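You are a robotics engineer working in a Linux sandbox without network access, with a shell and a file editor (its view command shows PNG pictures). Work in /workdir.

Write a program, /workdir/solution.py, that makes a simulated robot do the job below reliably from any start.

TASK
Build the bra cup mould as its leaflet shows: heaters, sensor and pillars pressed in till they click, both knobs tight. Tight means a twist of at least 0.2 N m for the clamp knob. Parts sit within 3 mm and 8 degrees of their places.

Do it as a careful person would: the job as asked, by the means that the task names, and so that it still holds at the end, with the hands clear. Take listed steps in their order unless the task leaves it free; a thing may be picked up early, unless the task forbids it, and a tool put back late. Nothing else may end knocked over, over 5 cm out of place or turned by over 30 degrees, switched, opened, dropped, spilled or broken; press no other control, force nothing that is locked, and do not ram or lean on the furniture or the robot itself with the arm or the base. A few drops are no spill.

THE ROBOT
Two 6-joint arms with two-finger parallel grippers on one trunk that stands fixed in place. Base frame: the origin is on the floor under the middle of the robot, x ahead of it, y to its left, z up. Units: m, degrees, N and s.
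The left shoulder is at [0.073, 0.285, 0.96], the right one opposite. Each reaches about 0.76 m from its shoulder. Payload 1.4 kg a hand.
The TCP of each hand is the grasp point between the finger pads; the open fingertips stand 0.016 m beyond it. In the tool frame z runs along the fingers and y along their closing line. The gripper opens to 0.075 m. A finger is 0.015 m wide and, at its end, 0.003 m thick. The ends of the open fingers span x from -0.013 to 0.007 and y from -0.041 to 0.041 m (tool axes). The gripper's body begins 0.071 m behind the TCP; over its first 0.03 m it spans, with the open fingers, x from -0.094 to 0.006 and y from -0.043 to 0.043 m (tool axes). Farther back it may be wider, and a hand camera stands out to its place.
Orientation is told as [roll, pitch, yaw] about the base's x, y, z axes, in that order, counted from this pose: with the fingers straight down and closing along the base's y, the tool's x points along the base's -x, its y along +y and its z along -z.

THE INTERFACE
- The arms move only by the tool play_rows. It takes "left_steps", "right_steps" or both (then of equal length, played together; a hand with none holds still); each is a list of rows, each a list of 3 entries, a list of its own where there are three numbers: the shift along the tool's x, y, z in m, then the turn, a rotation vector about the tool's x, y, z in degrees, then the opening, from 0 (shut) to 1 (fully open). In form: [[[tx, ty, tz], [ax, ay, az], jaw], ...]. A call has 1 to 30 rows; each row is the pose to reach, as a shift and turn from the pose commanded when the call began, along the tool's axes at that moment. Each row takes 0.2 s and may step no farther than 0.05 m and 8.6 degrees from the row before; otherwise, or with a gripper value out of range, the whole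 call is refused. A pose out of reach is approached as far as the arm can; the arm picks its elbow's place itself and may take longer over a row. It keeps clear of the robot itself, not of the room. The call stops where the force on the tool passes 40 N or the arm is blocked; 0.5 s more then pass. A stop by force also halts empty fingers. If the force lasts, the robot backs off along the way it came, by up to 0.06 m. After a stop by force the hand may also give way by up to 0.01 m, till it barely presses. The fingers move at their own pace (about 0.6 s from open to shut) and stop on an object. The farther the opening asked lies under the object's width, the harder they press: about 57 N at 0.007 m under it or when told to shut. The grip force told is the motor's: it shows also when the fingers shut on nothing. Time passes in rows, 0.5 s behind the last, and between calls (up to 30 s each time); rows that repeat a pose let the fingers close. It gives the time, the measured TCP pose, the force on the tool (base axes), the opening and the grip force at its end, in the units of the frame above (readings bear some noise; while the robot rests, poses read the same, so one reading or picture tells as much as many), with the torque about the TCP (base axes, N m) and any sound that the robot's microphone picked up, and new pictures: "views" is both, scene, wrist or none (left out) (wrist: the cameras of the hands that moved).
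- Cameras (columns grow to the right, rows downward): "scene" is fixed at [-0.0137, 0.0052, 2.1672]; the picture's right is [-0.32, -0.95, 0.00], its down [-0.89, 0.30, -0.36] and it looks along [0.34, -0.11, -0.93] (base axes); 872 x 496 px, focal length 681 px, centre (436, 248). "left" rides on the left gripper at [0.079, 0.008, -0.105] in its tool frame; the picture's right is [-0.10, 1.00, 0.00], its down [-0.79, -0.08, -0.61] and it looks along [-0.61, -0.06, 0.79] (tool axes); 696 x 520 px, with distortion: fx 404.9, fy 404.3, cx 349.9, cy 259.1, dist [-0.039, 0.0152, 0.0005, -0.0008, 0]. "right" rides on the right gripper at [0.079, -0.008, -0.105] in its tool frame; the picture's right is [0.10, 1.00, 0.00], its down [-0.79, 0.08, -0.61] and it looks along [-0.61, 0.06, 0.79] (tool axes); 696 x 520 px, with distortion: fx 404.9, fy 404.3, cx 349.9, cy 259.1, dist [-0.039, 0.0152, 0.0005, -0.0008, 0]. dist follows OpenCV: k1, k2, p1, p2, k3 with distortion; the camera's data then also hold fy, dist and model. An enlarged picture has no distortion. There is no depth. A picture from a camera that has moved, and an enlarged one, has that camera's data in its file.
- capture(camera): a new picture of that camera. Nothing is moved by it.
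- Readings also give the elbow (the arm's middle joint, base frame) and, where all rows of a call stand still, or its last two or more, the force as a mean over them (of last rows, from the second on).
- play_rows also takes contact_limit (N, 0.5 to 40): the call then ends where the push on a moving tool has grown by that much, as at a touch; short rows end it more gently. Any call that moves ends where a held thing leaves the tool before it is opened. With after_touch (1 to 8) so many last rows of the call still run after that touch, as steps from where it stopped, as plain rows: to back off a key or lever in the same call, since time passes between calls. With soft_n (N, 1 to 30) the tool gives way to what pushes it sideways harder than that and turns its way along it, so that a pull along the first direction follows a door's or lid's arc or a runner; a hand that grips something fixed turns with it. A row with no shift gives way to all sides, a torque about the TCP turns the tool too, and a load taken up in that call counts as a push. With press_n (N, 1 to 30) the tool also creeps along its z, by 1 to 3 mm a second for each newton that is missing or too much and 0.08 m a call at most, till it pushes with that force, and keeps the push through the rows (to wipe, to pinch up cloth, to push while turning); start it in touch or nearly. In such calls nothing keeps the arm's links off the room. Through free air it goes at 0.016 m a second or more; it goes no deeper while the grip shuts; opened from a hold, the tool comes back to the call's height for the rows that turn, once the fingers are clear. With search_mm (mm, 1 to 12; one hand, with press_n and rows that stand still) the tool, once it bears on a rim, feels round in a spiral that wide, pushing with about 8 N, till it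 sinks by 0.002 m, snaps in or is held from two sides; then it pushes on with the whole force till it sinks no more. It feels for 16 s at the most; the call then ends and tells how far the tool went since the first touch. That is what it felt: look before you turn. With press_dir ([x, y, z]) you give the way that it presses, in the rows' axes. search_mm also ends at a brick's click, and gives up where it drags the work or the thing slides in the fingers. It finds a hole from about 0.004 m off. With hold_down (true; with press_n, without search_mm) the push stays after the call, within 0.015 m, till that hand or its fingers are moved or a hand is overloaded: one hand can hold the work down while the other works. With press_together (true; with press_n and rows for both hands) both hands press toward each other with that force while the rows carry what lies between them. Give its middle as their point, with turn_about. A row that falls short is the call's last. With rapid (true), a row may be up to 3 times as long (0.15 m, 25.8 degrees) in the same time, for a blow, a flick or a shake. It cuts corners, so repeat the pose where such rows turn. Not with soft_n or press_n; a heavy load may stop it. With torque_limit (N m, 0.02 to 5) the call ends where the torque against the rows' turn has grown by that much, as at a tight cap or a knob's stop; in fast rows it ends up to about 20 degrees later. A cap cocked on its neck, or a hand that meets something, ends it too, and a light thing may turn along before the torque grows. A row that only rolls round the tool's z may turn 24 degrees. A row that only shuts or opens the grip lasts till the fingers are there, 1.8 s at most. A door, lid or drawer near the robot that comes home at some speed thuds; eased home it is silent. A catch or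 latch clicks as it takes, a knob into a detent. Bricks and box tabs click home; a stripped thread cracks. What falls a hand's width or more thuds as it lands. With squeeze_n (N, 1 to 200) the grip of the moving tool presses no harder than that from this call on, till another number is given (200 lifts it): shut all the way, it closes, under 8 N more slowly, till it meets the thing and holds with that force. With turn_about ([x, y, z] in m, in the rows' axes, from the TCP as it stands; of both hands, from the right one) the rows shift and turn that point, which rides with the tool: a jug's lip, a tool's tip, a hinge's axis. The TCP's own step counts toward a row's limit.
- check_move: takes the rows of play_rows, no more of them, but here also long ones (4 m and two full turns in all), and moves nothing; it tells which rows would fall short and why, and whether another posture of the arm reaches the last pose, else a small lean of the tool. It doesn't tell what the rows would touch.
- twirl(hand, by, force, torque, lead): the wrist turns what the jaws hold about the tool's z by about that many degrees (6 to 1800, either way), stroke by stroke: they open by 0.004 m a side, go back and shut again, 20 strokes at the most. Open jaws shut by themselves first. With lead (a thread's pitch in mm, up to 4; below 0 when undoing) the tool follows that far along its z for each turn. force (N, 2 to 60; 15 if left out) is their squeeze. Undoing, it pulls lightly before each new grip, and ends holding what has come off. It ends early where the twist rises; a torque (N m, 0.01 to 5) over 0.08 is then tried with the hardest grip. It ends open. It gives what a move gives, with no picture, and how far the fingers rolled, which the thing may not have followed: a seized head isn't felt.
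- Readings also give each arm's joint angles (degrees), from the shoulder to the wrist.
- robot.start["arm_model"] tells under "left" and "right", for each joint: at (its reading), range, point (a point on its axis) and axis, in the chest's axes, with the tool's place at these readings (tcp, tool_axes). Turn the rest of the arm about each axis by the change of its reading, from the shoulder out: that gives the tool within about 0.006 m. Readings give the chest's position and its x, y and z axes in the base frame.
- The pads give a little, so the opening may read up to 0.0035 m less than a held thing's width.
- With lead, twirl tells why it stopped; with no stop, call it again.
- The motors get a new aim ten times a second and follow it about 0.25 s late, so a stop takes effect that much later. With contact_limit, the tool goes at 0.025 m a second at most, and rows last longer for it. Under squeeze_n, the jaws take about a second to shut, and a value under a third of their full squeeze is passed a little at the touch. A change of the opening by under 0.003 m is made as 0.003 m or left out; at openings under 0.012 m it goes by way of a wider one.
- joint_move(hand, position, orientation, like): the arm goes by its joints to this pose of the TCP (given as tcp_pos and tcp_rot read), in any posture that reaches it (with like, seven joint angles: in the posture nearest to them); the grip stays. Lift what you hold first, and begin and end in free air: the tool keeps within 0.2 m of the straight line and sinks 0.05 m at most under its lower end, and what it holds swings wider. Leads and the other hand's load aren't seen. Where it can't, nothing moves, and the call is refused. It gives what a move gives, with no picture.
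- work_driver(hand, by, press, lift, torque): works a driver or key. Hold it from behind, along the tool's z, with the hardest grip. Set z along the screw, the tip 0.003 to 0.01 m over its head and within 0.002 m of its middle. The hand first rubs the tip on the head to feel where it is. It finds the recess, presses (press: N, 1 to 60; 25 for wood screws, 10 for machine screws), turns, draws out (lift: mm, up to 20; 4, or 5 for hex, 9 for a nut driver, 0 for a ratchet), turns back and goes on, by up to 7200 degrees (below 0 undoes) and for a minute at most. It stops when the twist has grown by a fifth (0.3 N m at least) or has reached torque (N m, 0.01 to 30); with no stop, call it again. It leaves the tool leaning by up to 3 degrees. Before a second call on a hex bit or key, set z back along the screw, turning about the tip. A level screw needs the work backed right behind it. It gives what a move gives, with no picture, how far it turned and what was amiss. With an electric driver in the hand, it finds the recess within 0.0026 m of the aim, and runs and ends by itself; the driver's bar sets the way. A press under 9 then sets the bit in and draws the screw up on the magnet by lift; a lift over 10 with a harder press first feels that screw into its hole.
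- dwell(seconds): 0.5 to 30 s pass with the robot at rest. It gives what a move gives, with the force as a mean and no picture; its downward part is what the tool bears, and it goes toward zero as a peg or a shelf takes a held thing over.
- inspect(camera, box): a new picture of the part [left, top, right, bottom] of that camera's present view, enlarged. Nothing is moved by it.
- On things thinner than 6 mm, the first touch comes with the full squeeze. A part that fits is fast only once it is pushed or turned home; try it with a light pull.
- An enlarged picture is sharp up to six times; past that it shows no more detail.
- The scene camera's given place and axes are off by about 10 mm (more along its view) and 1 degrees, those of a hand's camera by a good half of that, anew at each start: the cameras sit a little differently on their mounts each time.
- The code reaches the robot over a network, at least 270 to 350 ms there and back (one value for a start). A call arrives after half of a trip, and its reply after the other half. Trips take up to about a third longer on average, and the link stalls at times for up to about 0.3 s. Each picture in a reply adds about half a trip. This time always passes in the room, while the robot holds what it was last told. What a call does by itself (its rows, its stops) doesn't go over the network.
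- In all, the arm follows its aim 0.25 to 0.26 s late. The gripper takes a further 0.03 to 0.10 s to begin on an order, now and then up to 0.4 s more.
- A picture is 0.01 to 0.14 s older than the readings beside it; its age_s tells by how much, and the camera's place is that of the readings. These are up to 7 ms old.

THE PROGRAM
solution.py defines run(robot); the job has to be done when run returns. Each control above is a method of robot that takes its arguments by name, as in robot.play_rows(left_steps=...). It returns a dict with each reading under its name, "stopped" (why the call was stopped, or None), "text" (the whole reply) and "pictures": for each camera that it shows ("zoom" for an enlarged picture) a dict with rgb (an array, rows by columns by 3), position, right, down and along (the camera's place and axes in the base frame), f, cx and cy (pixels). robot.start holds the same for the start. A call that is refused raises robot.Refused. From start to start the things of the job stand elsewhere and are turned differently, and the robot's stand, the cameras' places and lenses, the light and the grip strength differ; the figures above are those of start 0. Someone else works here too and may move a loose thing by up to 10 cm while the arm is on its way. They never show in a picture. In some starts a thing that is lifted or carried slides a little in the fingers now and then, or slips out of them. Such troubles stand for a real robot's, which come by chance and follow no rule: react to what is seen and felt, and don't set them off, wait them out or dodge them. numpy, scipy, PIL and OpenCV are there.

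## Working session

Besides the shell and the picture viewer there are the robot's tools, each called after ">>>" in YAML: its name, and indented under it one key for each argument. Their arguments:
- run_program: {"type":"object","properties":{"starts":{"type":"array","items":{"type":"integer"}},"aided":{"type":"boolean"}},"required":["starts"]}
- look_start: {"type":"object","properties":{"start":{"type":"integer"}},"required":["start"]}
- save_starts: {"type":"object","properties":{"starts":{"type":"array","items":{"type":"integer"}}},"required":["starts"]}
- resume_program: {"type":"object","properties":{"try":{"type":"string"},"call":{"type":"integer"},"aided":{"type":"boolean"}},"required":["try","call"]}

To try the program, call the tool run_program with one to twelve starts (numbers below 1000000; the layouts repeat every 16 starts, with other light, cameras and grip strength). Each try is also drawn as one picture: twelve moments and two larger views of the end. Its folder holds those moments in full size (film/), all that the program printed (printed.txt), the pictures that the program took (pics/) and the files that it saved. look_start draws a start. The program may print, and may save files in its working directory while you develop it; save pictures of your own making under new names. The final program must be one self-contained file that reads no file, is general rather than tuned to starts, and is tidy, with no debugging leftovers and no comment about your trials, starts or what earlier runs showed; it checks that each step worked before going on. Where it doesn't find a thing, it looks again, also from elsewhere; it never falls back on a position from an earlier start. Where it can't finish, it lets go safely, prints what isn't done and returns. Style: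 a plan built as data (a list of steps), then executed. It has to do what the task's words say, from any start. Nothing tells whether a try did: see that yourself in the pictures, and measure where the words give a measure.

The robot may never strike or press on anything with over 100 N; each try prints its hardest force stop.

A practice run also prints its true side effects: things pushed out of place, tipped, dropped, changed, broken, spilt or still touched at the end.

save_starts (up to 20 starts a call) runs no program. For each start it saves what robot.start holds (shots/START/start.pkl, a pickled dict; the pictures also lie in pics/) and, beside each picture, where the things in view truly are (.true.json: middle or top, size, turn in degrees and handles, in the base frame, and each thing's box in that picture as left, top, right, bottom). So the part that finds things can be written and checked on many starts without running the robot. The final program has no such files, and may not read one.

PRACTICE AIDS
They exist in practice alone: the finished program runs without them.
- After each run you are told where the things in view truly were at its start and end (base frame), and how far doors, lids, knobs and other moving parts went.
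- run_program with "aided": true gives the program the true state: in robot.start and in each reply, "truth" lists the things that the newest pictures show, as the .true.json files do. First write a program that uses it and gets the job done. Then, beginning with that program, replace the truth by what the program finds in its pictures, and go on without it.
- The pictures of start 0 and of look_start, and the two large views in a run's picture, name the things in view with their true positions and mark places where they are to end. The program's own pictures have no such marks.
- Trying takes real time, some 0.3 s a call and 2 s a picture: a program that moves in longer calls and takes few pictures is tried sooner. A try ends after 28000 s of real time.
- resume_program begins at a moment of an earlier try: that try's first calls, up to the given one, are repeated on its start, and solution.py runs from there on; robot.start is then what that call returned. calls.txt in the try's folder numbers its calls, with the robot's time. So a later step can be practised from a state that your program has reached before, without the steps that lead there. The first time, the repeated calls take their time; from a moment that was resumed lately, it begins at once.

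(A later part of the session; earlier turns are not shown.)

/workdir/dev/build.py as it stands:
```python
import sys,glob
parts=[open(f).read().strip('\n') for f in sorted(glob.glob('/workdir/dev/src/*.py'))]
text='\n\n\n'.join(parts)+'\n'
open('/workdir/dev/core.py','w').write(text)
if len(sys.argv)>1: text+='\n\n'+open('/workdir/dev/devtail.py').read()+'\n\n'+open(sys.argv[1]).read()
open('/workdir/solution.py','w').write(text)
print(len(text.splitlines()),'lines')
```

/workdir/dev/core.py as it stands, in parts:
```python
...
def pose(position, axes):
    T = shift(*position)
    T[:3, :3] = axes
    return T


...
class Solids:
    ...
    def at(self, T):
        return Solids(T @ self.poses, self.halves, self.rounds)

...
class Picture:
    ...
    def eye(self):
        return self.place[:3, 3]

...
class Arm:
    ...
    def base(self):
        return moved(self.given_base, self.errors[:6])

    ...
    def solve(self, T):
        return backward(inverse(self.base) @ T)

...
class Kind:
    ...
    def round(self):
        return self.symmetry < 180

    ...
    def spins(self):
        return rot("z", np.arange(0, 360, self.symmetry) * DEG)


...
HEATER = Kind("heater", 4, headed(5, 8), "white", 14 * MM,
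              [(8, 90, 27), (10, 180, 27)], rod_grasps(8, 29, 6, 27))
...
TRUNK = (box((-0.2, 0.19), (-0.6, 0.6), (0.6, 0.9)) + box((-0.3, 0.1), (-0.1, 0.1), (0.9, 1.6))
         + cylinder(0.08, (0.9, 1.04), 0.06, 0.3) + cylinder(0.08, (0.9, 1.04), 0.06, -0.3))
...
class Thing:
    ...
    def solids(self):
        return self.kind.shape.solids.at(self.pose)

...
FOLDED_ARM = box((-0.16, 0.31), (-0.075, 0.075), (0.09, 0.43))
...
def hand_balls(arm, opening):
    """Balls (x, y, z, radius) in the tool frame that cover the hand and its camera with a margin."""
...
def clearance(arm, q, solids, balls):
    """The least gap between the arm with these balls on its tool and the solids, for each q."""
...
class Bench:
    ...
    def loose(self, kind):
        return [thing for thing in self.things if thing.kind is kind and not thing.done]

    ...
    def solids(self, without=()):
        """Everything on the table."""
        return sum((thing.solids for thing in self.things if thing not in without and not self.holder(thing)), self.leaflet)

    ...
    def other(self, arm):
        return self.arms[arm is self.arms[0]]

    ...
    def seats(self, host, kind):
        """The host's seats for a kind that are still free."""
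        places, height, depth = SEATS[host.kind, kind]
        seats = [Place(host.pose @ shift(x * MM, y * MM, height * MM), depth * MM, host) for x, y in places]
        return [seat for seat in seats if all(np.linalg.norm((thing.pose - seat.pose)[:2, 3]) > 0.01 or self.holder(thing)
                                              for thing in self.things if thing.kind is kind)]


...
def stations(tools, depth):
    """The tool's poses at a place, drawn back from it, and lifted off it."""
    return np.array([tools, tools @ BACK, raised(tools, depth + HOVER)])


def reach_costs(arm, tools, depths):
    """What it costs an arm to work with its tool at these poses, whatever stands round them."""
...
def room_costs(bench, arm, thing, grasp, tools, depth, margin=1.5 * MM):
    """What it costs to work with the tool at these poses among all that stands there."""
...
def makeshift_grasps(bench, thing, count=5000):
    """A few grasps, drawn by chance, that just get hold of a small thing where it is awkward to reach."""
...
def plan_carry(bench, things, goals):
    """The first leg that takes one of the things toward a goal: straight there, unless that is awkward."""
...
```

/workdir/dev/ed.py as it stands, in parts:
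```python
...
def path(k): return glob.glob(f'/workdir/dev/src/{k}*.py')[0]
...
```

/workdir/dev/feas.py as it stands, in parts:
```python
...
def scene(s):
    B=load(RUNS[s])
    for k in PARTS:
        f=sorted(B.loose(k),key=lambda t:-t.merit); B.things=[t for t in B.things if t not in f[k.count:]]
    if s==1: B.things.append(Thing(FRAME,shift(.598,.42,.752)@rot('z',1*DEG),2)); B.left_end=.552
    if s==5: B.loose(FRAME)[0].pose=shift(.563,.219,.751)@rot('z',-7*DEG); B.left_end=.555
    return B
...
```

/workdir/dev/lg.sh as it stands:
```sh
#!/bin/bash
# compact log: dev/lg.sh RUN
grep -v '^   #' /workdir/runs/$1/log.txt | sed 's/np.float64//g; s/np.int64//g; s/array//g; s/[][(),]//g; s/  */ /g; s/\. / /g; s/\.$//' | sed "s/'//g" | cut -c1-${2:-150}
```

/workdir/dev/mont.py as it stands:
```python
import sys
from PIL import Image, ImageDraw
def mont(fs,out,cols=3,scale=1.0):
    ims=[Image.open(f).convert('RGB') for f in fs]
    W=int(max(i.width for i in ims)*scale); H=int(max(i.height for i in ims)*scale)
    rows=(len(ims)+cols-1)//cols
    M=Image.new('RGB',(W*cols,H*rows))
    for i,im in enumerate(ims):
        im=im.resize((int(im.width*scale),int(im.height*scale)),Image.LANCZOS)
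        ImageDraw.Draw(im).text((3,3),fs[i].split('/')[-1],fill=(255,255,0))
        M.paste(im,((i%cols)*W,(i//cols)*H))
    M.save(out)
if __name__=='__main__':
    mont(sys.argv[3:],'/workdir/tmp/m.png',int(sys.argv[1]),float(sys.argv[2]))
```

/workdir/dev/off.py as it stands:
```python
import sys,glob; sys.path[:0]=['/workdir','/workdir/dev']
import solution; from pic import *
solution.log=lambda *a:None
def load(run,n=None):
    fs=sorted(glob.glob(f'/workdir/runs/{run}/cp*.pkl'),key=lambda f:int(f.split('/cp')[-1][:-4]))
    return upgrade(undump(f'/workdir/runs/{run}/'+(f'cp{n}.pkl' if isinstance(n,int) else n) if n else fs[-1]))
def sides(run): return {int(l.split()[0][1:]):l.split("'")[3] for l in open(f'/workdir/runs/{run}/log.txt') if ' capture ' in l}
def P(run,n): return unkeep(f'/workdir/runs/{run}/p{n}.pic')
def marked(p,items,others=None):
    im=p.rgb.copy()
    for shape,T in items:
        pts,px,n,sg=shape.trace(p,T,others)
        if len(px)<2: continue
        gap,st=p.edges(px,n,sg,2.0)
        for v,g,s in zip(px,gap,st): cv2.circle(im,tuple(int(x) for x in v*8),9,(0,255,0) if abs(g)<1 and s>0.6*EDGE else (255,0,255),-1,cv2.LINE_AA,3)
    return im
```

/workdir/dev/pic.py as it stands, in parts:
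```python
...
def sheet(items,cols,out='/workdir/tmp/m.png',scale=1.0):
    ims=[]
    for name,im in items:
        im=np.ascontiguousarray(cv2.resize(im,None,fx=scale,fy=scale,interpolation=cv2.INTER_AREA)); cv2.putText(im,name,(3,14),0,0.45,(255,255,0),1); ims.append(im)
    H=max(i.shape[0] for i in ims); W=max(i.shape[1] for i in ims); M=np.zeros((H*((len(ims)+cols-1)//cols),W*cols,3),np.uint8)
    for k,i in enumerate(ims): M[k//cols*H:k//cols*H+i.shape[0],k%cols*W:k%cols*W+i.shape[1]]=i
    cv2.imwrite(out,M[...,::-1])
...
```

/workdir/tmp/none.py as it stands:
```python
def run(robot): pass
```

```bash
cd /workdir; dev/lg.sh 029_start6 120
```

```text
plan heater 8.4 182 0l9:0.2 102l9:0.0 102l11:0.6 1l11:1.9
plan heater 8.2 181 0l9:0.0 102l9:0.0 102l11:0.6 1l11:1.9
recheck heater 0.81 0.8 82 0.4 0.9 0.1 -1.3 -0.3 -0.1
recheck heater 0.68 0.78 103 -0.9 1 2.3 2.2 0.5 -0.1
seize heater left miss 0.7 0.4 -0.7 -0 0.4 -0.1 tilt 1
held heater 0.73 56 -3.1 -0.1 6.9 0 6.5 0.5
put heater height -1.3 heard 
plan heater 5.3 12 0l11:0.6 1l11:1.9
recheck heater 0.78 0.77 77 -0.7 1.3 0.4 -0.1 -0.1 0.8
recheck heater 0.48 0.44 46 0.2 -0 -0.6 -0.4 -0.3 0 
seize heater left miss 0.6 -1.4 0.4 0.2 0 0 tilt 46
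held heater 0.87 28 4.2 -0.1 9 -0 11.3 -0 
host plate 0.9 319 -0.5 -1.6 -0.1 -0 -0.2 -0 
held heater 0.83 28 0.8 -0.1 1 0.1 2 0.1
host plate 0.96 208 -0.8 0.5 -0.6 0.1 0.2 0.1
peck 0 off 0.1 -0.2 3.1 -0.5 -0.2 -0.3
 sunk 3.8 1.5 1.1 -3.7 0.8 -0.4 0 
held heater 0.87 29 -0.9 -0.2 0.1 0.2 -1.2 0.1
host plate 0.97 203 0.1 -1.1 -0.3 0 -0.1 -0.1
peck 1 off 0.9 -1.7 5.3 -0.1 -0.2 -0.2
 sunk 4.3 0.4 -0.7 -4.4 -0.3 0.2 0.1
peck 2 off 0.9 0.1 4.7 -0.2 -0.4 -0 
 sunk 3.9 -1.5 1.6 -4 -0.1 0.5 0.1
peck 3 off -0.8 -1 3.5 0.1 -0.2 -0.1
 sunk 4.5 -0.6 0.3 -4.7 -0.8 0.6 0.2
put heater height 13.1 heard 
CHECKPOINT 186
plan heater 9.9 66 0r16:0.2 23r16:0.1 23r13:0.2 1r13:3.7
recheck heater 0.78 0.78 141 0.8 2.6 -3 -0.3 0.2 1.2
recheck heater 0.73 0.73 142 -0.6 -1.1 1.6 0.1 -0 0.1
seize heater right miss 0.8 -0.9 1.5 -0.2 0.1 0.1 tilt 25
held heater 0.79 128 -0.3 0.2 1.3 0.1 -0.6 0.3
put heater height -0.7 heard 
plan heater 6.7 8 0r13:0.2 1r13:3.7
plan heater 6.7 8 0r13:0.2 1r13:3.7
recheck heater 0.89 0.87 77 -2.5 3.2 0 -0.2 0 -0.2
recheck heater 0.75 0.73 88 -0.6 0.7 -3.2 1.5 0 0.3
seize heater right miss -0.7 -0.5 -4.5 -0 -0.1 0.3 tilt 35
held heater 0.78 79 -0.1 0 -1.9 0 -2.2 -0.1
host plate 0.84 394 0.7 2.4 0.4 -0.1 0 0.1
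held heater 0.9 74 0.1 -0 -0.5 -0 -0.6 0.1
host plate 0.84 369 0.6 -1.5 -0.2 0 0 -0.1
peck 0 off 1.3 0.3 1.5 -0.1 -0.5 0 
 sunk -1.0 2.1 -3.1 1 0.2 -0.4 -0.3
held heater 0.89 74 0.1 -0 -0.1 -0 -0.3 0 
host plate 0.81 371 0.3 0.5 0.1 0 -0 -0.1
peck 1 off 0.5 -0.2 3.9 -0.2 -0.1 -0.1
 sunk 4.8 0.1 0.8 -4.8 0.1 -0.5 0.3
put heater height 1.8 heard snap
CHECKPOINT 250
plan heater 11.2 448 0r42:1.5 93r42:0.0 93r12:0.6 1r12:1.7
plan heater 12.2 296 0l42:0.7 101l42:0.2 101l29:0.8 1l29:1.9
recheck heater 0.93 0.93 78 2.4 1.9 0.5 -0.2 -0 -1.8
plan heater 11.0 426 0r42:0.5 90r42:0.3 90r12:0.6 1r12:1.7
recheck heater 0.79 0.7 88 0.7 0.2 -1.1 -0.6 -0 -0.4
seize heater right miss 0.4 1.4 1 -0.3 0.1 0.3 tilt 38
put heater height 1.4 heard 
plan heater 5.1 12 0r12:0.6 1r12:1.7
recheck heater 0.68 0.68 86 -3.2 0.8 -0.6 -0.4 -0.2 -5.6
recheck heater 0.62 0.48 44 -0.2 0.6 0.1 1.4 0.6 0.3
seize heater right miss 1.2 -1.1 0.9 -0 0.2 -0 tilt 52
held heater 0.81 32 -0.1 -0 -0.1 -0 -1.4 -0 
host plate 0.92 357 -1.2 1.7 0 -0 -0 0.1
held heater 0.83 33 -0.1 0.1 -0.1 -0.1 -0.3 -0.1
host plate 0.9 337 0 -0.2 0.2 -0 0.1 -0 
peck 0 off -0.1 -0.5 3.6 0 -0.2 -0.4
 sunk 6.2 0.4 -0 -6.1 0.6 0.1 -0.1
put heater height 2.7 heard 
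CHECKPOINT 300
plan heater 12.3 212 0l37:0.8 143l37:0.4 143r12:0.6 1r12:1.7
recheck heater 0.67 0.69 79 -5.7 -1.3 -0.9 0.3 0.3 4.8
Traceback most recent call last:
 File "solution.py" line 1881 in run
 t = carryB B.loosekind seat; printkind.name t.done tap.n
 File "solution.py" line 1788 in carry
 leg = approachbench leg goals
 File "solution.py" line 1624 in approach
 raise Troublef"no grasp takes the {thing.kind.name} to its place"
<run_path>.Trouble: no grasp takes the heater to its place
```

```bash
cd /workdir; grep -n "" runs/029_start6/log.txt | sed -n '/peck 3/,/CHECKPOINT 186/p' | cut -c1-170; grep -n "" runs/029_start6/log.txt | sed -n '/sunk 6.2/,/CHECKPOINT 300/p' | cut -c1-170; ls runs/029_start6/*.pic | tr '\n' ' ' | sed 's#runs/029_start6/##g'
```

```text
83:peck 3 off [-0.8 -1.   3.5  0.1 -0.2 -0.1]
84:   #177 t421.0 play_rows l n6 p[0.5083, 0.0427, 0.8018] F[-1.6, 0.0, 7.5] w0.0143 g54.3 
85:      sunk 4.5 [-0.6  0.3 -4.7 -0.8  0.6  0.2]
86:   #178 t422.8 play_rows l n5 p[0.5085, 0.0427, 0.8016] F[-1.7, 2.2, 8.6] w0.0143 g53.9 
87:   #179 t424.2 play_rows l n3 p[0.5094, 0.0454, 0.8006] F[-2.8, 0.3, 10.4] w0.0143 g54.0 
88:   #180 t425.6 play_rows l n3 p[0.5093, 0.0459, 0.7995] F[-0.7, -0.1, 14.6] w0.0143 g54.1 
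89:   #181 t427.0 play_rows l n3 p[0.5092, 0.0466, 0.7983] F[0.7, -0.2, 18.2] w0.0143 g53.9 
90:   #182 t428.4 play_rows l n3 p[0.509, 0.0474, 0.7967] F[-0.8, -1.3, 22.9] w0.0143 g53.4 
91:   #183 t429.8 play_rows l n3 p[0.5077, 0.0484, 0.7948] F[-1.4, 0.8, 26.2] w0.0143 g54.0 
92:put heater height 13.1 heard 
93:   #184 t432.0 play_rows l n7 p[0.5083, 0.0472, 0.8042] F[-4.3, 1.1, 1.0] w0.0143 g54.2 
94:   #185 t433.1 play_rows l n1 p[0.5093, 0.048, 0.8023] F[-2.7, 0.2, 0.9] w0.0324 g0.0 
95:   #186 t435.3 play_rows l n7 p[0.5207, 0.0849, 0.8451] F[0.6, 0.0, -1.4] w0.0324 g0.1 
96:CHECKPOINT 186
241:      sunk 6.2 [ 0.4 -0.  -6.1  0.6  0.1 -0.1]
242:   #292 t646.7 play_rows r n5 p[0.3647, 0.0316, 0.7902] F[-2.0, 0.5, 8.4] w0.0146 g54.4 
243:   #293 t648.1 play_rows r n3 p[0.3641, 0.0317, 0.786] F[-1.1, -0.3, 7.5] w0.0146 g54.3 
244:   #294 t649.5 play_rows r n3 p[0.3636, 0.0318, 0.7831] F[-0.6, 2.3, 13.9] w0.0146 g53.9 
245:   #295 t650.9 play_rows r n3 p[0.363, 0.0317, 0.7811] F[-1.3, 2.1, 17.3] w0.0146 g54.1 
246:   #296 t652.2 play_rows r n3 p[0.3625, 0.0315, 0.7794] F[-0.6, 0.2, 22.2] w0.0146 g54.2 
247:   #297 t653.6 play_rows r n3 p[0.3616, 0.0302, 0.778] F[-1.4, 0.4, 25.0] w0.0146 g54.3 
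248:put heater height 2.7 heard 
249:   #298 t655.8 play_rows r n7 p[0.365, 0.0313, 0.7852] F[-1.2, 1.8, 1.2] w0.0146 g54.1 
250:   #299 t657.1 play_rows r n1 p[0.3643, 0.0319, 0.7842] F[0.2, 2.5, -0.5] w0.0324 g0.2 
251:   #300 t659.3 play_rows r n7 p[0.3342, 0.0471, 0.8256] F[-0.3, -1.3, -0.2] w0.0324 g0.1 
252:CHECKPOINT 300
p120.pic p122.pic p129.pic p136.pic p139.pic p147.pic p150.pic p157.pic p191.pic p193.pic p202.pic p211.pic p213.pic p222.pic p226.pic p237.pic p253.pic p255.pic p272.pic p275.pic p284.pic p288.pic p305.pic 
```

View /workdir/runs/029_start6/film.png

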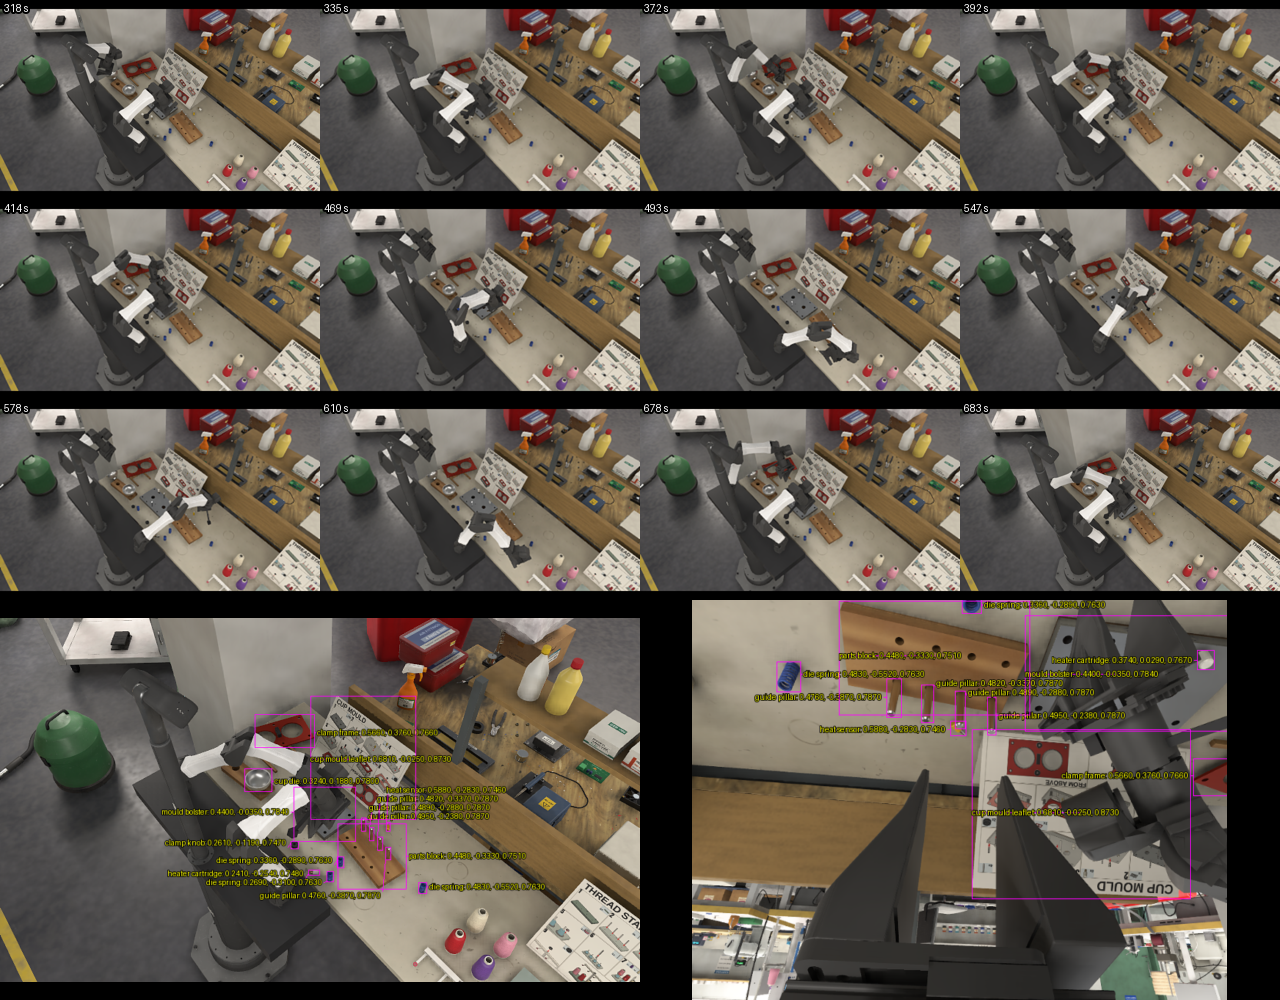

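```bash
cd /workdir; cat > tmp/v.py <<'E'
import sys; sys.path[:0]=['/workdir/dev']
from off import *
run=sys.argv[1]
sheet([(n,P(run,int(n)).rgb) for n in sys.argv[3:]],3,scale=float(sys.argv[2]))
E
cp tmp/v.py dev/v.py; python3 dev/v.py 029_start6 0.8 150 157 237 284 288 305
```

```text
(no output)
```

View /workdir/tmp/m.png

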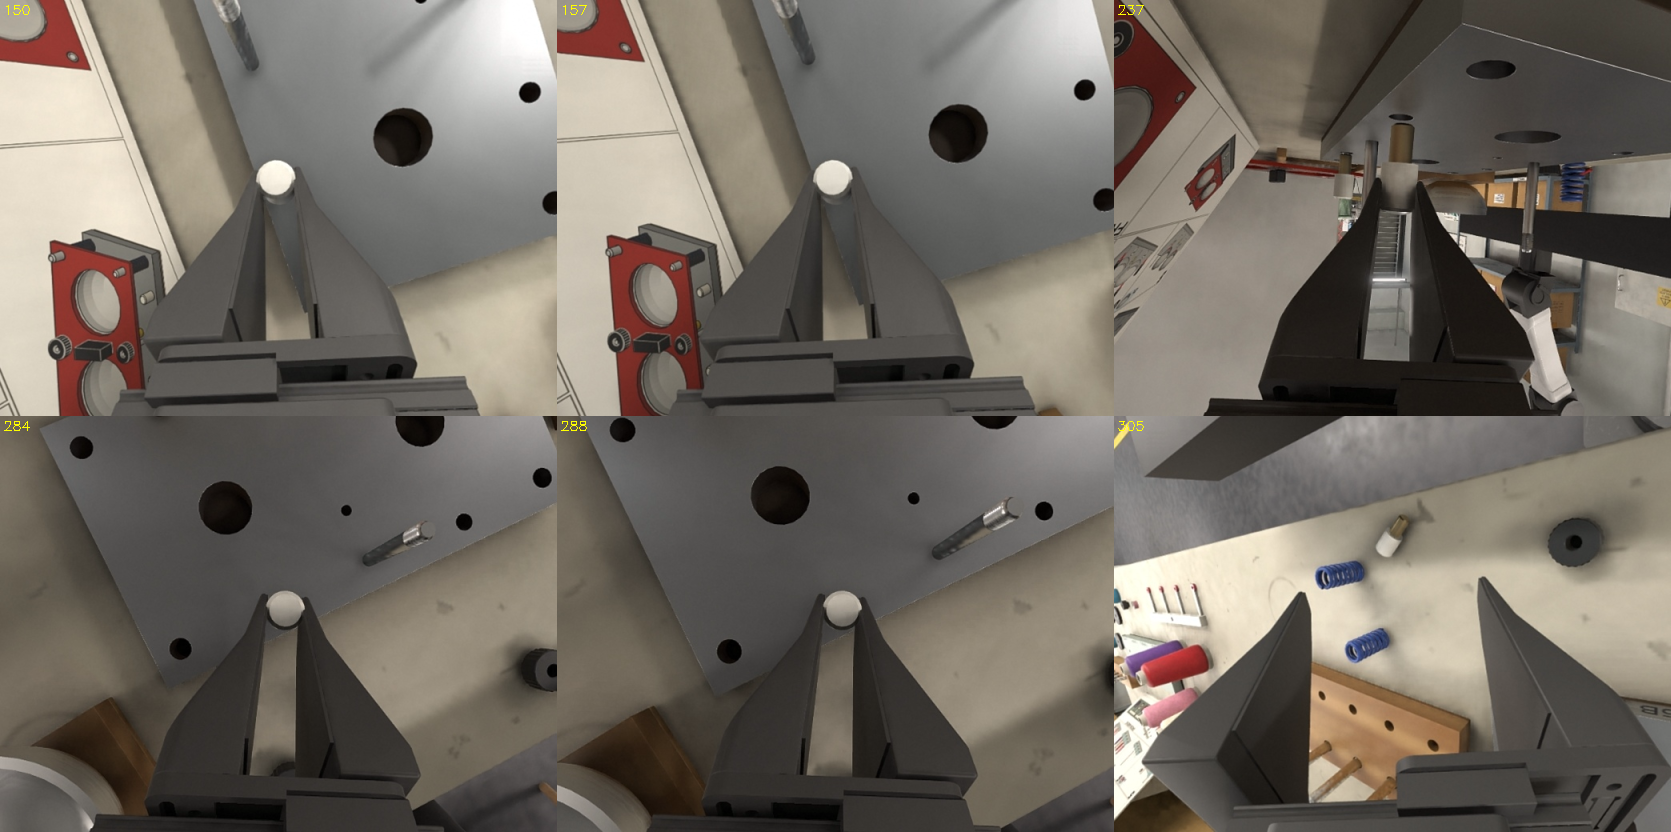

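```bash
cd /workdir; grep -n "" runs/029_start6/log.txt | sed -n '/sunk 4.8/,/CHECKPOINT 250/p' | cut -c1-170; grep -n "" runs/029_start6/log.txt | sed -n '52,83p' | cut -c1-120
```

```text
172:      sunk 4.8 [ 0.1  0.8 -4.8  0.1 -0.5  0.3]
173:   #242 t538.6 play_rows r n5 p[0.5065, -0.1066, 0.7946] F[-0.4, -1.4, 7.8] w0.0146 g53.5 
174:   #243 t539.9 play_rows r n3 p[0.5061, -0.1076, 0.7933] F[1.0, -1.1, 8.6] w0.0146 g54.3 
175:   #244 t541.3 play_rows r n3 p[0.5056, -0.108, 0.7872] F[-1.4, -0.8, 11.4] w0.0146 g54.5 
176:   #245 t542.7 play_rows r n3 p[0.5058, -0.1085, 0.7856] F[0.0, -0.4, 16.6] w0.0146 g54.3 
177:   #246 t544.2 play_rows r n3 p[0.5056, -0.1086, 0.7836] F[0.2, -0.2, 21.8] w0.0146 g54.3 
178:   #247 t545.6 play_rows r n3 p[0.5053, -0.1092, 0.779] F[0.5, -0.5, 24.4] w0.0146 g54.4 heard: snap
179:put heater height 1.8 heard snap
180:   #248 t547.4 play_rows r n5 p[0.5062, -0.1084, 0.7854] F[-5.8, 0.8, -0.3] w0.0146 g53.7 
181:   #249 t549.0 play_rows r n1 p[0.5069, -0.1075, 0.7854] F[2.1, 0.3, 0.5] w0.0324 g0.0 
182:   #250 t551.2 play_rows r n7 p[0.5188, -0.1528, 0.8206] F[-2.0, 0.2, -0.2] w0.0324 g0.2 
183:CHECKPOINT 250
52:      sunk 3.8 [ 1.5  1.1 -3.7  0.8 -0.4  0. ]
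53:   #153 t393.5 play_rows l n4 p[0.5051, 0.0391, 0.8111] F[1.0, 0.0, -0.8] w0.0143 g53.7 
54:   #154 t394.5 play_rows l n1 p[0.5063, 0.0381, 0.8123] F[1.2, -0.5, -1.0] w0.0143 g54.1 
55:   #155 t395.5 play_rows l n1 p[0.5102, 0.04, 0.8143] F[0.0, -0.4, -1.3] w0.0143 g53.6 
56:   #156 t396.5 play_rows l n1 p[0.5117, 0.0414, 0.8166] F[1.5, 0.0, -0.6] w0.0143 g53.5 
57:   #157 capture {'camera': 'left'}
58:held heater 0.87 29 [-0.9 -0.2  0.1  0.2 -1.2  0.1]
59:host plate 0.97 203 [ 0.1 -1.1 -0.3  0.  -0.1 -0.1]
60:   #158 t397.9 play_rows l n1 p[0.5117, 0.0433, 0.8156] F[0.1, -0.3, 0.0] w0.0143 g53.8 
61:   #159 t398.9 play_rows l n1 p[0.5103, 0.0401, 0.813] F[0.8, 0.6, 0.8] w0.0143 g53.5 
62:   #160 t399.9 play_rows l n1 p[0.5068, 0.0387, 0.8099] F[-1.9, 0.1, 0.6] w0.0143 g54.1 
63:   #161 t400.9 play_rows l n1 p[0.506, 0.0376, 0.8117] F[-0.5, 0.0, -0.1] w0.0143 g53.8 
64:   #162 t401.9 play_rows l n1 p[0.5103, 0.0357, 0.816] F[2.9, -0.1, -1.2] w0.0143 g54.2 
65:peck 1 off [ 0.9 -1.7  5.3 -0.1 -0.2 -0.2]
66:   #163 t403.9 play_rows l n6 p[0.5087, 0.0379, 0.8021] F[2.9, 2.5, 7.4] w0.0143 g53.8 
67:      sunk 4.3 [ 0.4 -0.7 -4.4 -0.3  0.2  0.1]
68:   #164 t405.5 play_rows l n4 p[0.5065, 0.0367, 0.8144] F[0.0, 0.3, -2.0] w0.0143 g54.0 
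69:   #165 t406.5 play_rows l n1 p[0.5106, 0.0395, 0.8141] F[-4.0, 1.6, 0.6] w0.0143 g54.0 
70:   #166 t407.5 play_rows l n1 p[0.5105, 0.0415, 0.8099] F[-3.4, 0.7, -0.2] w0.0143 g54.1 
71:   #167 t408.5 play_rows l n1 p[0.5126, 0.0415, 0.8155] F[0.6, 0.4, -1.3] w0.0143 g53.9 
72:   #168 t409.5 play_rows l n1 p[0.5157, 0.041, 0.8156] F[3.4, -0.6, 0.1] w0.0143 g54.2 
73:   #169 t410.4 play_rows l n1 p[0.5132, 0.0413, 0.8152] F[4.5, -1.3, -0.9] w0.0143 g54.1 
74:peck 2 off [ 0.9  0.1  4.7 -0.2 -0.4 -0. ]
75:   #170 t412.4 play_rows l n6 p[0.5098, 0.0429, 0.8021] F[1.1, 0.3, 6.5] w0.0143 g54.3 
76:      sunk 3.9 [-1.5  1.6 -4.  -0.1  0.5  0.1]
77:   #171 t414.0 play_rows l n4 p[0.5092, 0.0381, 0.8111] F[-0.2, 1.0, -1.9] w0.0143 g54.2 
78:   #172 t415.0 play_rows l n1 p[0.5099, 0.0378, 0.8133] F[2.3, 0.0, -0.3] w0.0143 g54.6 
79:   #173 t416.0 play_rows l n1 p[0.5071, 0.0391, 0.8129] F[-0.2, 1.4, 0.1] w0.0143 g54.1 
80:   #174 t417.0 play_rows l n1 p[0.5065, 0.0384, 0.8125] F[-1.4, 0.6, 0.6] w0.0143 g54.3 
81:   #175 t418.0 play_rows l n1 p[0.5069, 0.0383, 0.8127] F[0.6, -0.2, 0.7] w0.0143 g53.7 
82:   #176 t419.0 play_rows l n1 p[0.5065, 0.0384, 0.8124] F[1.0, 1.2, 0.2] w0.0143 g54.1 
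83:peck 3 off [-0.8 -1.   3.5  0.1 -0.2 -0.1]
```

```bash
cd /workdir; python3 dev/build.py tmp/none.py >/dev/null; cat > tmp/a.py <<'E'
import sys; sys.path[:0]=['/workdir/dev']
from off import *
B=load('029_start6','end.pkl'); R,L=B.arms
t=B.loose(HEATER); print([(x.middle*1000).round() for x in t], R.base[:3,3], L.base[:3,3], B.front, B.table[:3,3])
t=t[0]
for arm in B.arms:
  for i,g in enumerate(HEATER.grasps):
    tools=t.pose@HEATER.spins@g.pose
    a=reach_costs(arm,tools,0.0); b=room_costs(B,arm,t,g,tools,0.0)
    if np.isfinite(a).any():
        k=a.argmin(); q=arm.solve(stations(tools[k],0.0)); balls=hand_balls(arm,g.opening)
        print(arm.side,i,round(a.min(),1),round(b.min(),1),[ (n,round(clearance(arm,q,s,balls).min()*1000)) for n,s in (('trunk',TRUNK),('things',B.solids([t])),('fold',FOLDED_ARM.at(B.other(arm).given_base)))])
m=makeshift_grasps(B,t); print(len(m))
seat=B.seats(B.mould,HEATER); print(seat[0].pose[:3,3])
solution.log=print
plan_carry(B,[t],seat)
E
python3 tmp/a.py
```

```text
[array([ 241., -263.,  747.])] [ 0.06 -0.3   0.96] [0.06 0.3  0.96] -0.2405148202151493 [ 0.44 -0.04  0.76]
right 7 0.2 inf [('trunk', 26), ('things', -5), ('fold', 30)]
right 8 0.2 inf [('trunk', -64), ('things', 30), ('fold', 30)]
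right 9 0.2 inf [('trunk', -34), ('things', 30), ('fold', 30)]
right 10 0.9 inf [('trunk', 21), ('things', 17), ('fold', 30)]
right 13 0.2 inf [('trunk', 29), ('things', -5), ('fold', 30)]
right 14 0.1 inf [('trunk', 3), ('things', -5), ('fold', 30)]
right 15 0.0 inf [('trunk', -5), ('things', 3), ('fold', 30)]
right 16 0.2 inf [('trunk', -46), ('things', 30), ('fold', 30)]
right 17 1.0 inf [('trunk', -88), ('things', 24), ('fold', 30)]
right 25 0.2 inf [('trunk', 26), ('things', -9), ('fold', 30)]
right 26 0.2 inf [('trunk', -64), ('things', 30), ('fold', 30)]
right 27 0.2 inf [('trunk', -34), ('things', 30), ('fold', 30)]
right 28 0.9 inf [('trunk', 23), ('things', 17), ('fold', 30)]
right 31 0.2 inf [('trunk', 29), ('things', -9), ('fold', 30)]
right 32 0.1 inf [('trunk', 3), ('things', -8), ('fold', 30)]
right 33 0.0 inf [('trunk', -5), ('things', 4), ('fold', 30)]
right 34 0.2 inf [('trunk', -46), ('things', 30), ('fold', 30)]
right 35 1.0 inf [('trunk', -88), ('things', 24), ('fold', 30)]
left 16 0.2 inf [('trunk', -35), ('things', 30), ('fold', 24)]
left 17 0.6 inf [('trunk', -88), ('things', 30), ('fold', 30)]
left 34 0.2 inf [('trunk', -35), ('things', 30), ('fold', 24)]
left 35 0.6 inf [('trunk', -88), ('things', 30), ('fold', 30)]
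4
[ 0.37 -0.1   0.74]
```

```bash
cd /workdir; python3 dev/mont.py 2 1.0 shots/6/pics/*scene.png shots/3/pics/*scene.png shots/9/pics/*scene.png runs/029_start6/film/$(ls runs/029_start6/film | head -1)
```

```text
(no output)
```

View /workdir/tmp/m.png

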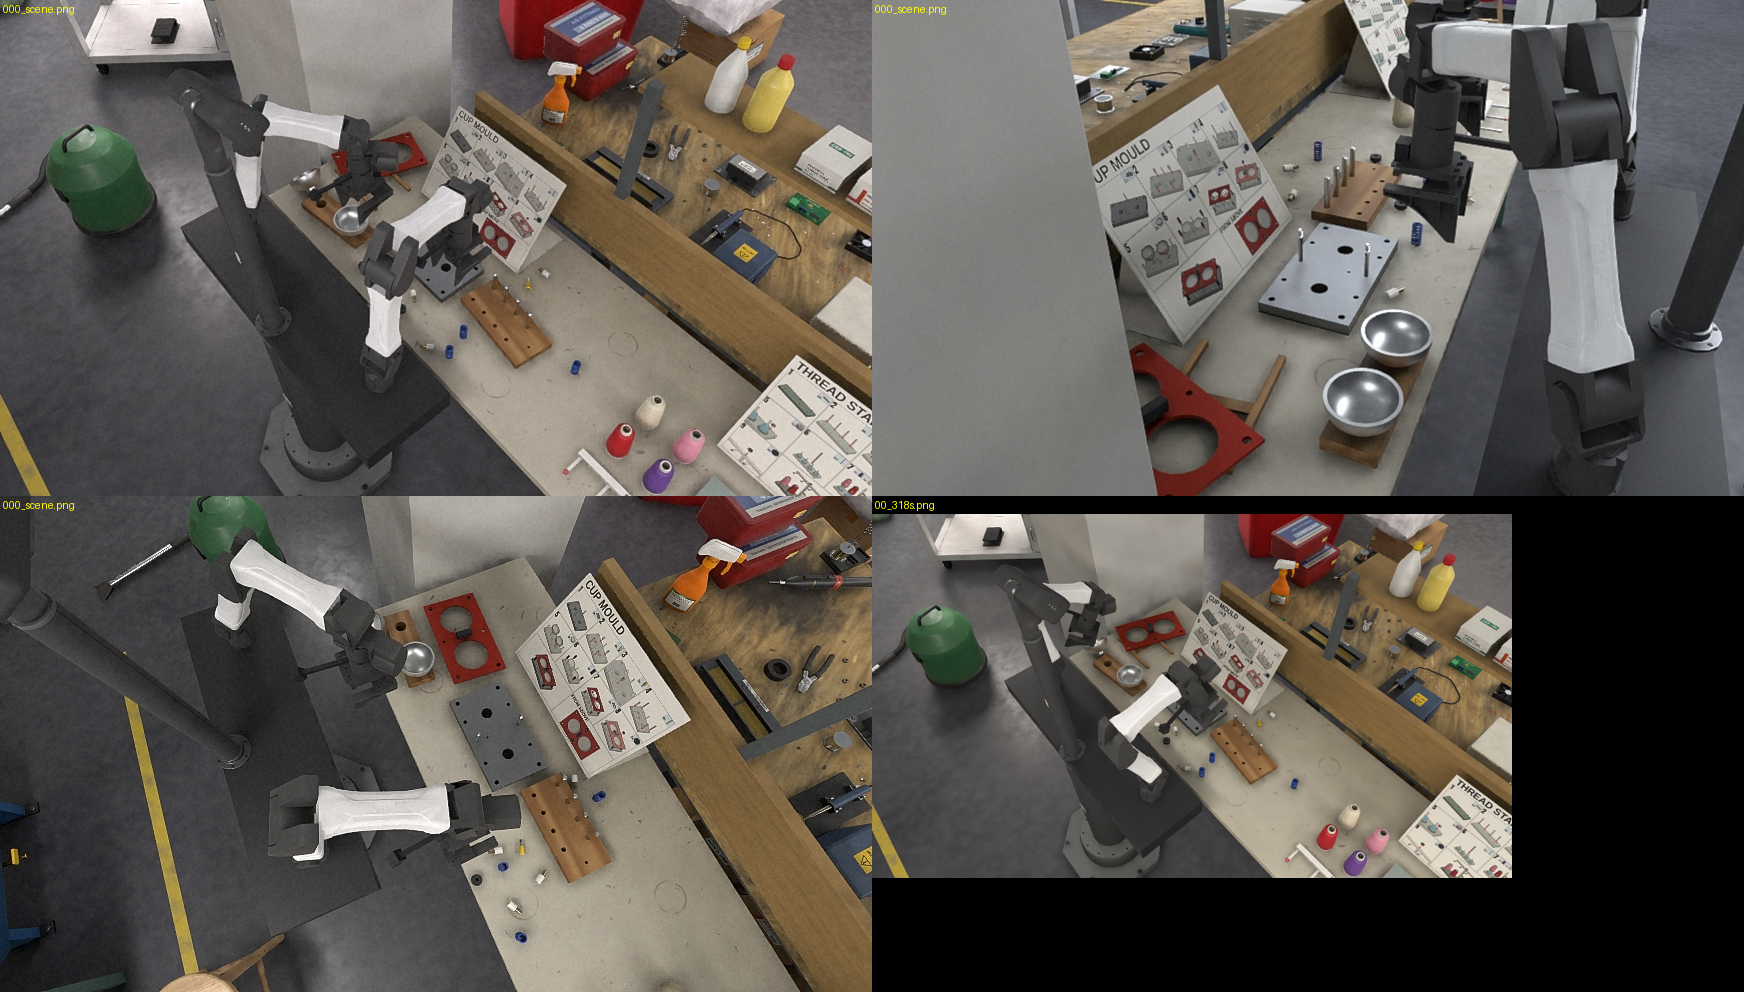

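```bash
cd /workdir; cat > tmp/a.py <<'E'
import json,glob,numpy as np
def ray(s,u,v):
    d=json.load(open(glob.glob(f'/workdir/shots/{s}/pics/*scene.json')[0])); r=np.array(d['along'])+np.array(d['right'])*(u-d['cx'])/d['f']+np.array(d['down'])*(v-d['cy'])/d['f']
    return np.array(d['position']),r/np.linalg.norm(r)
def tri(L):
    A=np.zeros((3,3));b=np.zeros(3)
    for o,r in L: M=np.eye(3)-np.outer(r,r);A+=M;b+=M@o
    p=np.linalg.solve(A,b); return p.round(3),[round(np.linalg.norm(np.cross(p-o,r)),3) for o,r in L]
print(tri([ray(6,447,404),ray(9,381,392),ray(0,670,460)]))
print(tri([ray(6,183,228),ray(9,180,116)]))
for z in (.88,.9,.92):
  for s,u,v in ((6,447,404),(6,370,458),(6,183,228),(9,381,392),(9,296,180),(0,670,460),(0,640,373),(3,1474-872,496),(3,1555-872,240)):
    o,r=ray(s,u,v); print((o+r*(z-o[2])/r[2]).round(3)[:2],end=' ')
  print()
E
python3 tmp/a.py
```

```text
(array([ 0.075, -0.436,  0.897]), [np.float64(0.053), np.float64(0.094), np.float64(0.145)])
(array([-0.072,  0.43 ,  0.868]), [np.float64(0.008), np.float64(0.008)])
[ 0.134 -0.441] [-0.076 -0.428] [-0.073  0.43 ] [ 0.168 -0.44 ] [0.156 0.108] [-0.069 -0.422] [ 0.092 -0.437] [0.158 0.384] [ 0.132 -0.125] 
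[ 0.128 -0.449] [-0.08  -0.435] [-0.077  0.411] [ 0.171 -0.441] [0.158 0.095] [-0.068 -0.416] [ 0.09 -0.43] [0.157 0.4  ] [ 0.132 -0.091] 
[ 0.121 -0.456] [-0.083 -0.443] [-0.08   0.391] [ 0.173 -0.442] [0.161 0.083] [-0.067 -0.409] [ 0.089 -0.423] [0.157 0.416] [ 0.133 -0.057] 
```

```bash
cd /workdir; for i in 1 2 3 4; do echo "--- exp$i"; head -c 1500 dev/exp$i.py; done; ls runs/01[2-6]_start13 | tr '\n' ' '
```

```text
--- exp1
def run(robot):
    watchdog(900)
    tap = Tap(robot); B = Bench(tap); R, L = B.arms['right'], B.arms['left']
    for a in (R, L): a.resync()
    for a in (L, R): B.rest(a)
    B.find_plate(R); print('plate', B.plate[:3, 3] * 1000, np.arctan2(B.plate[1, 0], B.plate[0, 0]) / DEG)
    B.fixtures += box((0.17, 0.5), (-0.25, 0.25), (-0.02, 0.22)).at(B.plate)
    for a in (R, L):
        B.calibrate(a, 10, [0.36, 0.33, 0.3, 0.28, 0.26])
        print(a.side, mm(a.errors[:6]), a.errors[6:12] / DEG, mm(a.errors[12:]))
        B.rest(a)
    checkpoint(B, tap); print('checkpoint', tap.n)
--- exp2
def zoom_at(B, a, P, size):
    pic = Picture(np.zeros((520, 696, 3), np.uint8), 404.9, (349.4, 258.6), a.tool @ a.mount)
    u = pic.project(np.array(P)); h = np.clip(size / pic.pixel_size(np.array(P)) / 2, 44, 259); w = h * 696 / 520
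    u = np.clip(u, [w, h], [696 - w, 520 - h])
    return B.look(a, [u[0] - w, u[1] - h, u[0] + w, u[1] + h])
def run(robot):
    watchdog(900)
    tap = Tap(robot, 70); B = undump('/workdir/runs/011_start13/cp70.pkl', tap); R, L = B.arms['right'], B.arms['left']
    o = np.array([0.02, 0, 0])
    B.fixtures = box((0.17, 0.5), (-0.25, 0.25), (-0.02, 0.22)).at(B.plate) + PLATE.solids.at(B.plate) + box((0.2, 0.7), (-0.7, 0.6), (TABLE, 0.81)) + box((0.52, 0.57), (-0.46, -0.26), (TABLE, 0.835))
    jobs = [(R, 'heater', [0.343, -0.444, 0.748], .06), (R, 'knob', [0.306, -0.178, 0.747], .06), (R, 'spring', [0.378, -0.316, 0.763], .08), (R, 'pillar', [0.524, -0.332, 0.795], .11),
            (R, 'rack', [0.49, -0.38, 0.765], .3), (R, 'sensor', [0.676, -0.402, 0.746], .06), (R, 'stud', [0.373, -0.08, 0.8], .09),
            (L, 'die', [0.267, 0.024, 0.768], .15), (L, 'dieb', [0.254, 0.343, 0.771], .15), (L, 'frame', [0.474, 0.259, 0.766], .3), (L, 'dierack', [0.32, 0.26, 0.76], .3)]
    for a, name, P, size in jobs:
        if a is L and name == 'die': B.rest(R)
        P = np.array(P) + o; taken = []
        for slant in ((0, 15), (40, 50), (60, 72)):
            q = np.concatenate([viewpoints(a, P, d, B.obstacles(), B.balls(a), slant, 0.01) for d in --- exp3
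def run(robot):
    watchdog(900)
    tap = Tap(robot, 70); B = undump('/workdir/runs/011_start13/cp70.pkl', tap); R, L = B.arms['right'], B.arms['left']
    T = shift(0.45, -0.2, 0.93) @ tool_axes(0.3, 10 * DEG); B.travel(R, R.solve(T)); c0 = R.command.copy(); D = []
    def go(d, tag, pre=()):
        R.send(np.array([c0 + np.array(p) * DEG for p in list(pre) + [d]])); D.append((tag, (R.command - c0) / DEG, (R.motors - c0) / DEG, R.reply['right_wrist_force']))
    one = np.ones(6)
    for x in np.r_[np.arange(0, 2.01, .2), np.arange(1.8, -2.01, -.2), np.arange(-1.8, 1.01, .2)]: go(x * one, 'tri')
    for i in range(3): R.call('dwell', seconds=2.0); D.append(('dwell', (R.command - c0) / DEG, (R.motors - c0) / DEG, R.reply['right_wrist_force']))
    for x in (3, 0, -3, 0, 3, 0, -3, 0): go(x * one, 'big')
    rng = np.random.default_rng(0)
    for k in range(6):
        s = rng.choice([-1, 1], 6); go(2 * s, 'away')
        go(0 * one, 'dither', [FRICTION / DEG * s * a * (-1) ** i for i, a in enumerate(np.linspace(2.0, 0.5, 10)) for _ in range(1 + k % 2)])
    pickle.dump(D, open('hyst.pkl', 'wb'))
    for d in D: log(d[0], '%.1f' % d[1][1], d[2], d[3])
--- exp4
def run(robot):
    watchdog(900)
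    tap, B, R, L = resume(robot, 70, '011_start13'); rough(B); R.grip(0.03)
    # pillar
    P = shift(0.5366, -0.3295, 0.7445); G = shift(z=0.070) @ tool_axes(0, 15 * DEG) @ shift(-0.001, 0, -0.003)
    T = P @ G; B.travel(R, R.solve(T @ shift(z=-0.06))); R.line(T @ shift(z=-0.045))
    pic = zoom_at(B, R, apply(P, np.array([[0, 0, .06]]))[0], 0.1); f = fit_outline([pic], PS, P, freedom([2, 2, .5], [1, 1, 1]), 2 * MM, box((0, 1), (-1, 1), (.7, .762))); log('pillar', mm(difference(f.pose, P)), f.support); overlay(pic, [(PS, f.pose)], 'a1.png')
    T = f.pose @ G
    for d in (20, 8, 0): R.line(T @ shift(z=-d * MM)); log('approach', mm(difference(R.tool, T @ shift(z=-d * MM))))
    H = inverse(R.tool) @ f.pose; R.grip(0, squeeze_n=30); log('width', R.width, H[:3, 3] * 1000)
    R.line(raised(R.tool, 0.03), step=0.005, learn=False); R.line(raised(R.tool, 0.05))
    goal = B.plate @ shift(*PILLAR_HOLES[3]); G = inverse(H)
    T = goal @ rot('z', 0.1) @ G; B.travel(R, R.solve(raised(T, 0.08))); R.line(raised(T, 0.015))
    pic = B.look(R); pf = fit_outline([pic], PLATE, B.plate, freedom([2, 2, 1], [.3, .3, .5]), 3 * MM, PS.solids.at(R.tool @ H)); log('plate', mm(difference(pf.pose, B.plate)), pf.support)
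    z = zoom_at(B, R, apply(R.tool @ H, np.array([[0, 0, .04]]))[0], 0.11); hf = fit_outline([z], PS, R.tool @ H, freedom([1.5, 1.5, 1.5], [2, 2, 2], R.tool[:3, :3]), 2 * MM); log('held', mm(difference(hf.pose, R.tool @ H)), hf.support)
    overlruns/012_start13: calls.txt die0.pic die40.pic die60.pic dieb0.pic dieb40.pic dierack0.pic dierack40.pic dierack60.pic film film.png frame0.pic frame40.pic frame60.pic hand0_0.pic hand0_0.pkl hand0_75.pic hand0_75.pkl hand1_0.pic hand1_0.pkl hand1_75.pic hand1_75.pkl heater0.pic heater40.pic heater60.pic knob0.pic knob40.pic knob60.pic log.txt own0.pic own75.pic pics pillar0.pic pillar40.pic pillar60.pic printed.txt rack0.pic rack40.pic rack60.pic sensor0.pic sensor40.pic sensor60.pic solution.py spring0.pic spring40.pic spring60.pic stud0.pic stud40.pic stud60.pic  runs/013_start13: calls.txt film film.png hyst.pkl log.txt printed.txt solution.py  runs/014_start13: a1.png a2.png a3.png a4.png calls.txt film film.png log.txt pics printed.txt solution.py  runs/015_start13: a0.png a1.png calls.txt cp121.pkl film film.png log.txt pics printed.txt solution.py  runs/016_start13: calls.txt film film.png log.txt pics printed.txt solution.py 
```

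```bash
cd /workdir; python3 - <<'E'
import pickle,numpy as np
np.set_printoptions(precision=2,suppress=True,linewidth=150)
D=pickle.load(open('runs/013_start13/hyst.pkl','rb'))
for d in D: print(d[0][:3],'%5.1f'%d[1][1],' '.join('%5.2f'%v for v in d[2]))
E
```

```text
tri   0.0 -0.42 -0.63  0.13  0.15  0.23  0.22
tri   0.2 -0.04 -0.61  0.19  0.13  0.24  0.29
tri   0.4  0.28 -0.15  0.15  0.20  0.38  0.46
tri   0.6  0.28  0.29  0.32  0.59  0.33  0.41
tri   0.8  0.55  0.27  0.47  0.57  0.34  0.48
tri   1.0  0.68  0.31  0.65  0.68  0.55  0.51
tri   1.2  0.97  0.78  0.74  1.13  0.77  1.04
tri   1.4  1.07  0.80  0.77  1.28  0.91  0.98
tri   1.6  1.20  1.13  1.07  1.79  0.93  1.01
tri   1.8  1.26  1.11  1.51  1.78  1.06  1.32
tri   2.0  1.58  1.12  1.82  1.86  1.57  1.34
tri   1.8  1.57  1.15  1.89  1.65  1.57  1.34
tri   1.6  1.55  1.19  1.91  1.64  1.51  1.32
tri   1.4  1.37  1.17  1.82  1.65  1.47  1.34
tri   1.2  1.27  1.14  1.76  1.49  1.46  1.29
tri   1.0  1.25  1.10  1.31  1.43  1.46  1.27
tri   0.8  1.15  1.12  1.23  1.20  1.24  1.21
tri   0.6  0.75  1.11  0.97  1.21  1.02  1.02
tri   0.4  0.66  1.04  0.73  1.02  0.83  0.63
tri   0.2  0.37  1.02  0.58  0.59  0.61  0.50
tri   0.0  0.26  0.90  0.51  0.34  0.45  0.48
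tri  -0.2  0.08  0.70  0.51  0.24  0.25  0.06
tri  -0.4  0.09  0.36  0.32  0.12  0.29  0.12
tri  -0.6 -0.26  0.24 -0.10 -0.22 -0.17 -0.27
tri  -0.8 -0.53  0.17 -0.28 -0.37 -0.43 -0.29
tri  -1.0 -0.56  0.03 -0.71 -0.60 -0.45 -0.65
tri  -1.2 -0.85 -0.16 -0.74 -0.72 -0.65 -0.59
tri  -1.4 -1.11 -0.45 -1.22 -0.89 -0.96 -1.18
tri  -1.6 -1.33 -0.61 -1.50 -0.90 -1.04 -1.20
tri  -1.8 -1.71 -0.67 -1.56 -1.02 -1.48 -1.72
tri  -2.0 -1.71 -0.83 -1.93 -1.38 -1.44 -1.65
tri  -1.8 -1.73 -0.91 -1.98 -1.66 -1.46 -1.67
tri  -1.6 -1.65 -0.96 -1.92 -1.72 -1.47 -1.64
tri  -1.4 -1.34 -0.94 -1.35 -1.61 -1.33 -1.59
tri  -1.2 -1.45 -0.96 -1.10 -1.64 -1.42 -1.61
tri  -1.0 -1.24 -0.87 -1.06 -1.18 -1.24 -1.25
tri  -0.8 -1.15 -0.89 -0.88 -1.14 -1.17 -1.17
tri  -0.6 -0.82 -0.87 -0.91 -0.78 -1.04 -1.04
tri  -0.4 -0.72 -0.89 -0.45 -0.72 -0.97 -0.66
tri  -0.2 -0.35 -0.80 -0.10 -0.63 -0.47 -0.30
tri   0.0 -0.14 -0.78  0.10 -0.61 -0.14 -0.24
tri   0.2 -0.04 -0.63  0.13 -0.28 -0.18 -0.20
tri   0.4  0.16 -0.47  0.44 -0.27 -0.02  0.19
tri   0.6  0.36 -0.29  0.76 -0.22  0.09  0.14
tri   0.8  0.59  0.22  0.77  0.21  0.36  0.71
tri   1.0  0.79  0.20  1.09  0.21  0.57  0.71
dwe   1.0  0.84  0.23  1.13  0.28  0.57  0.71
dwe   1.0  0.85  0.26  1.10  0.33  0.57  0.72
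dwe   1.0  0.86  0.25  1.14  0.31  0.58  0.73
big   3.0  2.76  2.44  2.57  2.50  2.65  2.52
big   0.0  0.07  1.12  0.38  0.35  0.33  0.24
big  -3.0 -2.62 -1.75 -2.84 -2.42 -2.37 -2.51
big   0.0 -0.24 -0.57 -1.02 -0.10 -0.35 -0.58
big   3.0  2.65  2.26  2.25  2.88  2.46  2.60
big   0.0  0.55  1.35  0.22  0.63  0.65  0.42
big  -3.0 -2.93 -2.25 -2.16 -2.59 -2.43 -2.80
big   0.0 -0.11 -0.91 -0.03 -0.70 -0.22 -0.31
awa   2.0  1.65  1.42  1.74 -1.89 -1.56 -1.80
dit   0.0  0.09  0.10 -0.00  0.16  0.13  0.12
awa  -2.0 -1.85 -1.09 -1.04  1.26  1.52  1.47
dit   0.0  0.37  0.24 -0.00  0.27  0.15  0.21
awa   2.0  1.87  1.26  0.89  2.04  1.79  1.73
dit   0.0  0.04  0.24  0.06 -0.20  0.16 -0.02
awa   2.0  1.74  1.14 -1.27  1.63  1.55 -1.42
dit   0.0 -0.12  0.00  0.48 -0.23  0.06 -0.08
awa   2.0 -1.50  1.20  1.90 -2.16  1.79  1.86
dit   0.0 -0.26  0.26  0.37 -0.27 -0.15 -0.12
awa  -2.0  1.74 -0.98 -1.23  1.52 -1.45  1.61
dit   0.0  0.08  0.05 -0.05  0.20  0.08  0.12
```

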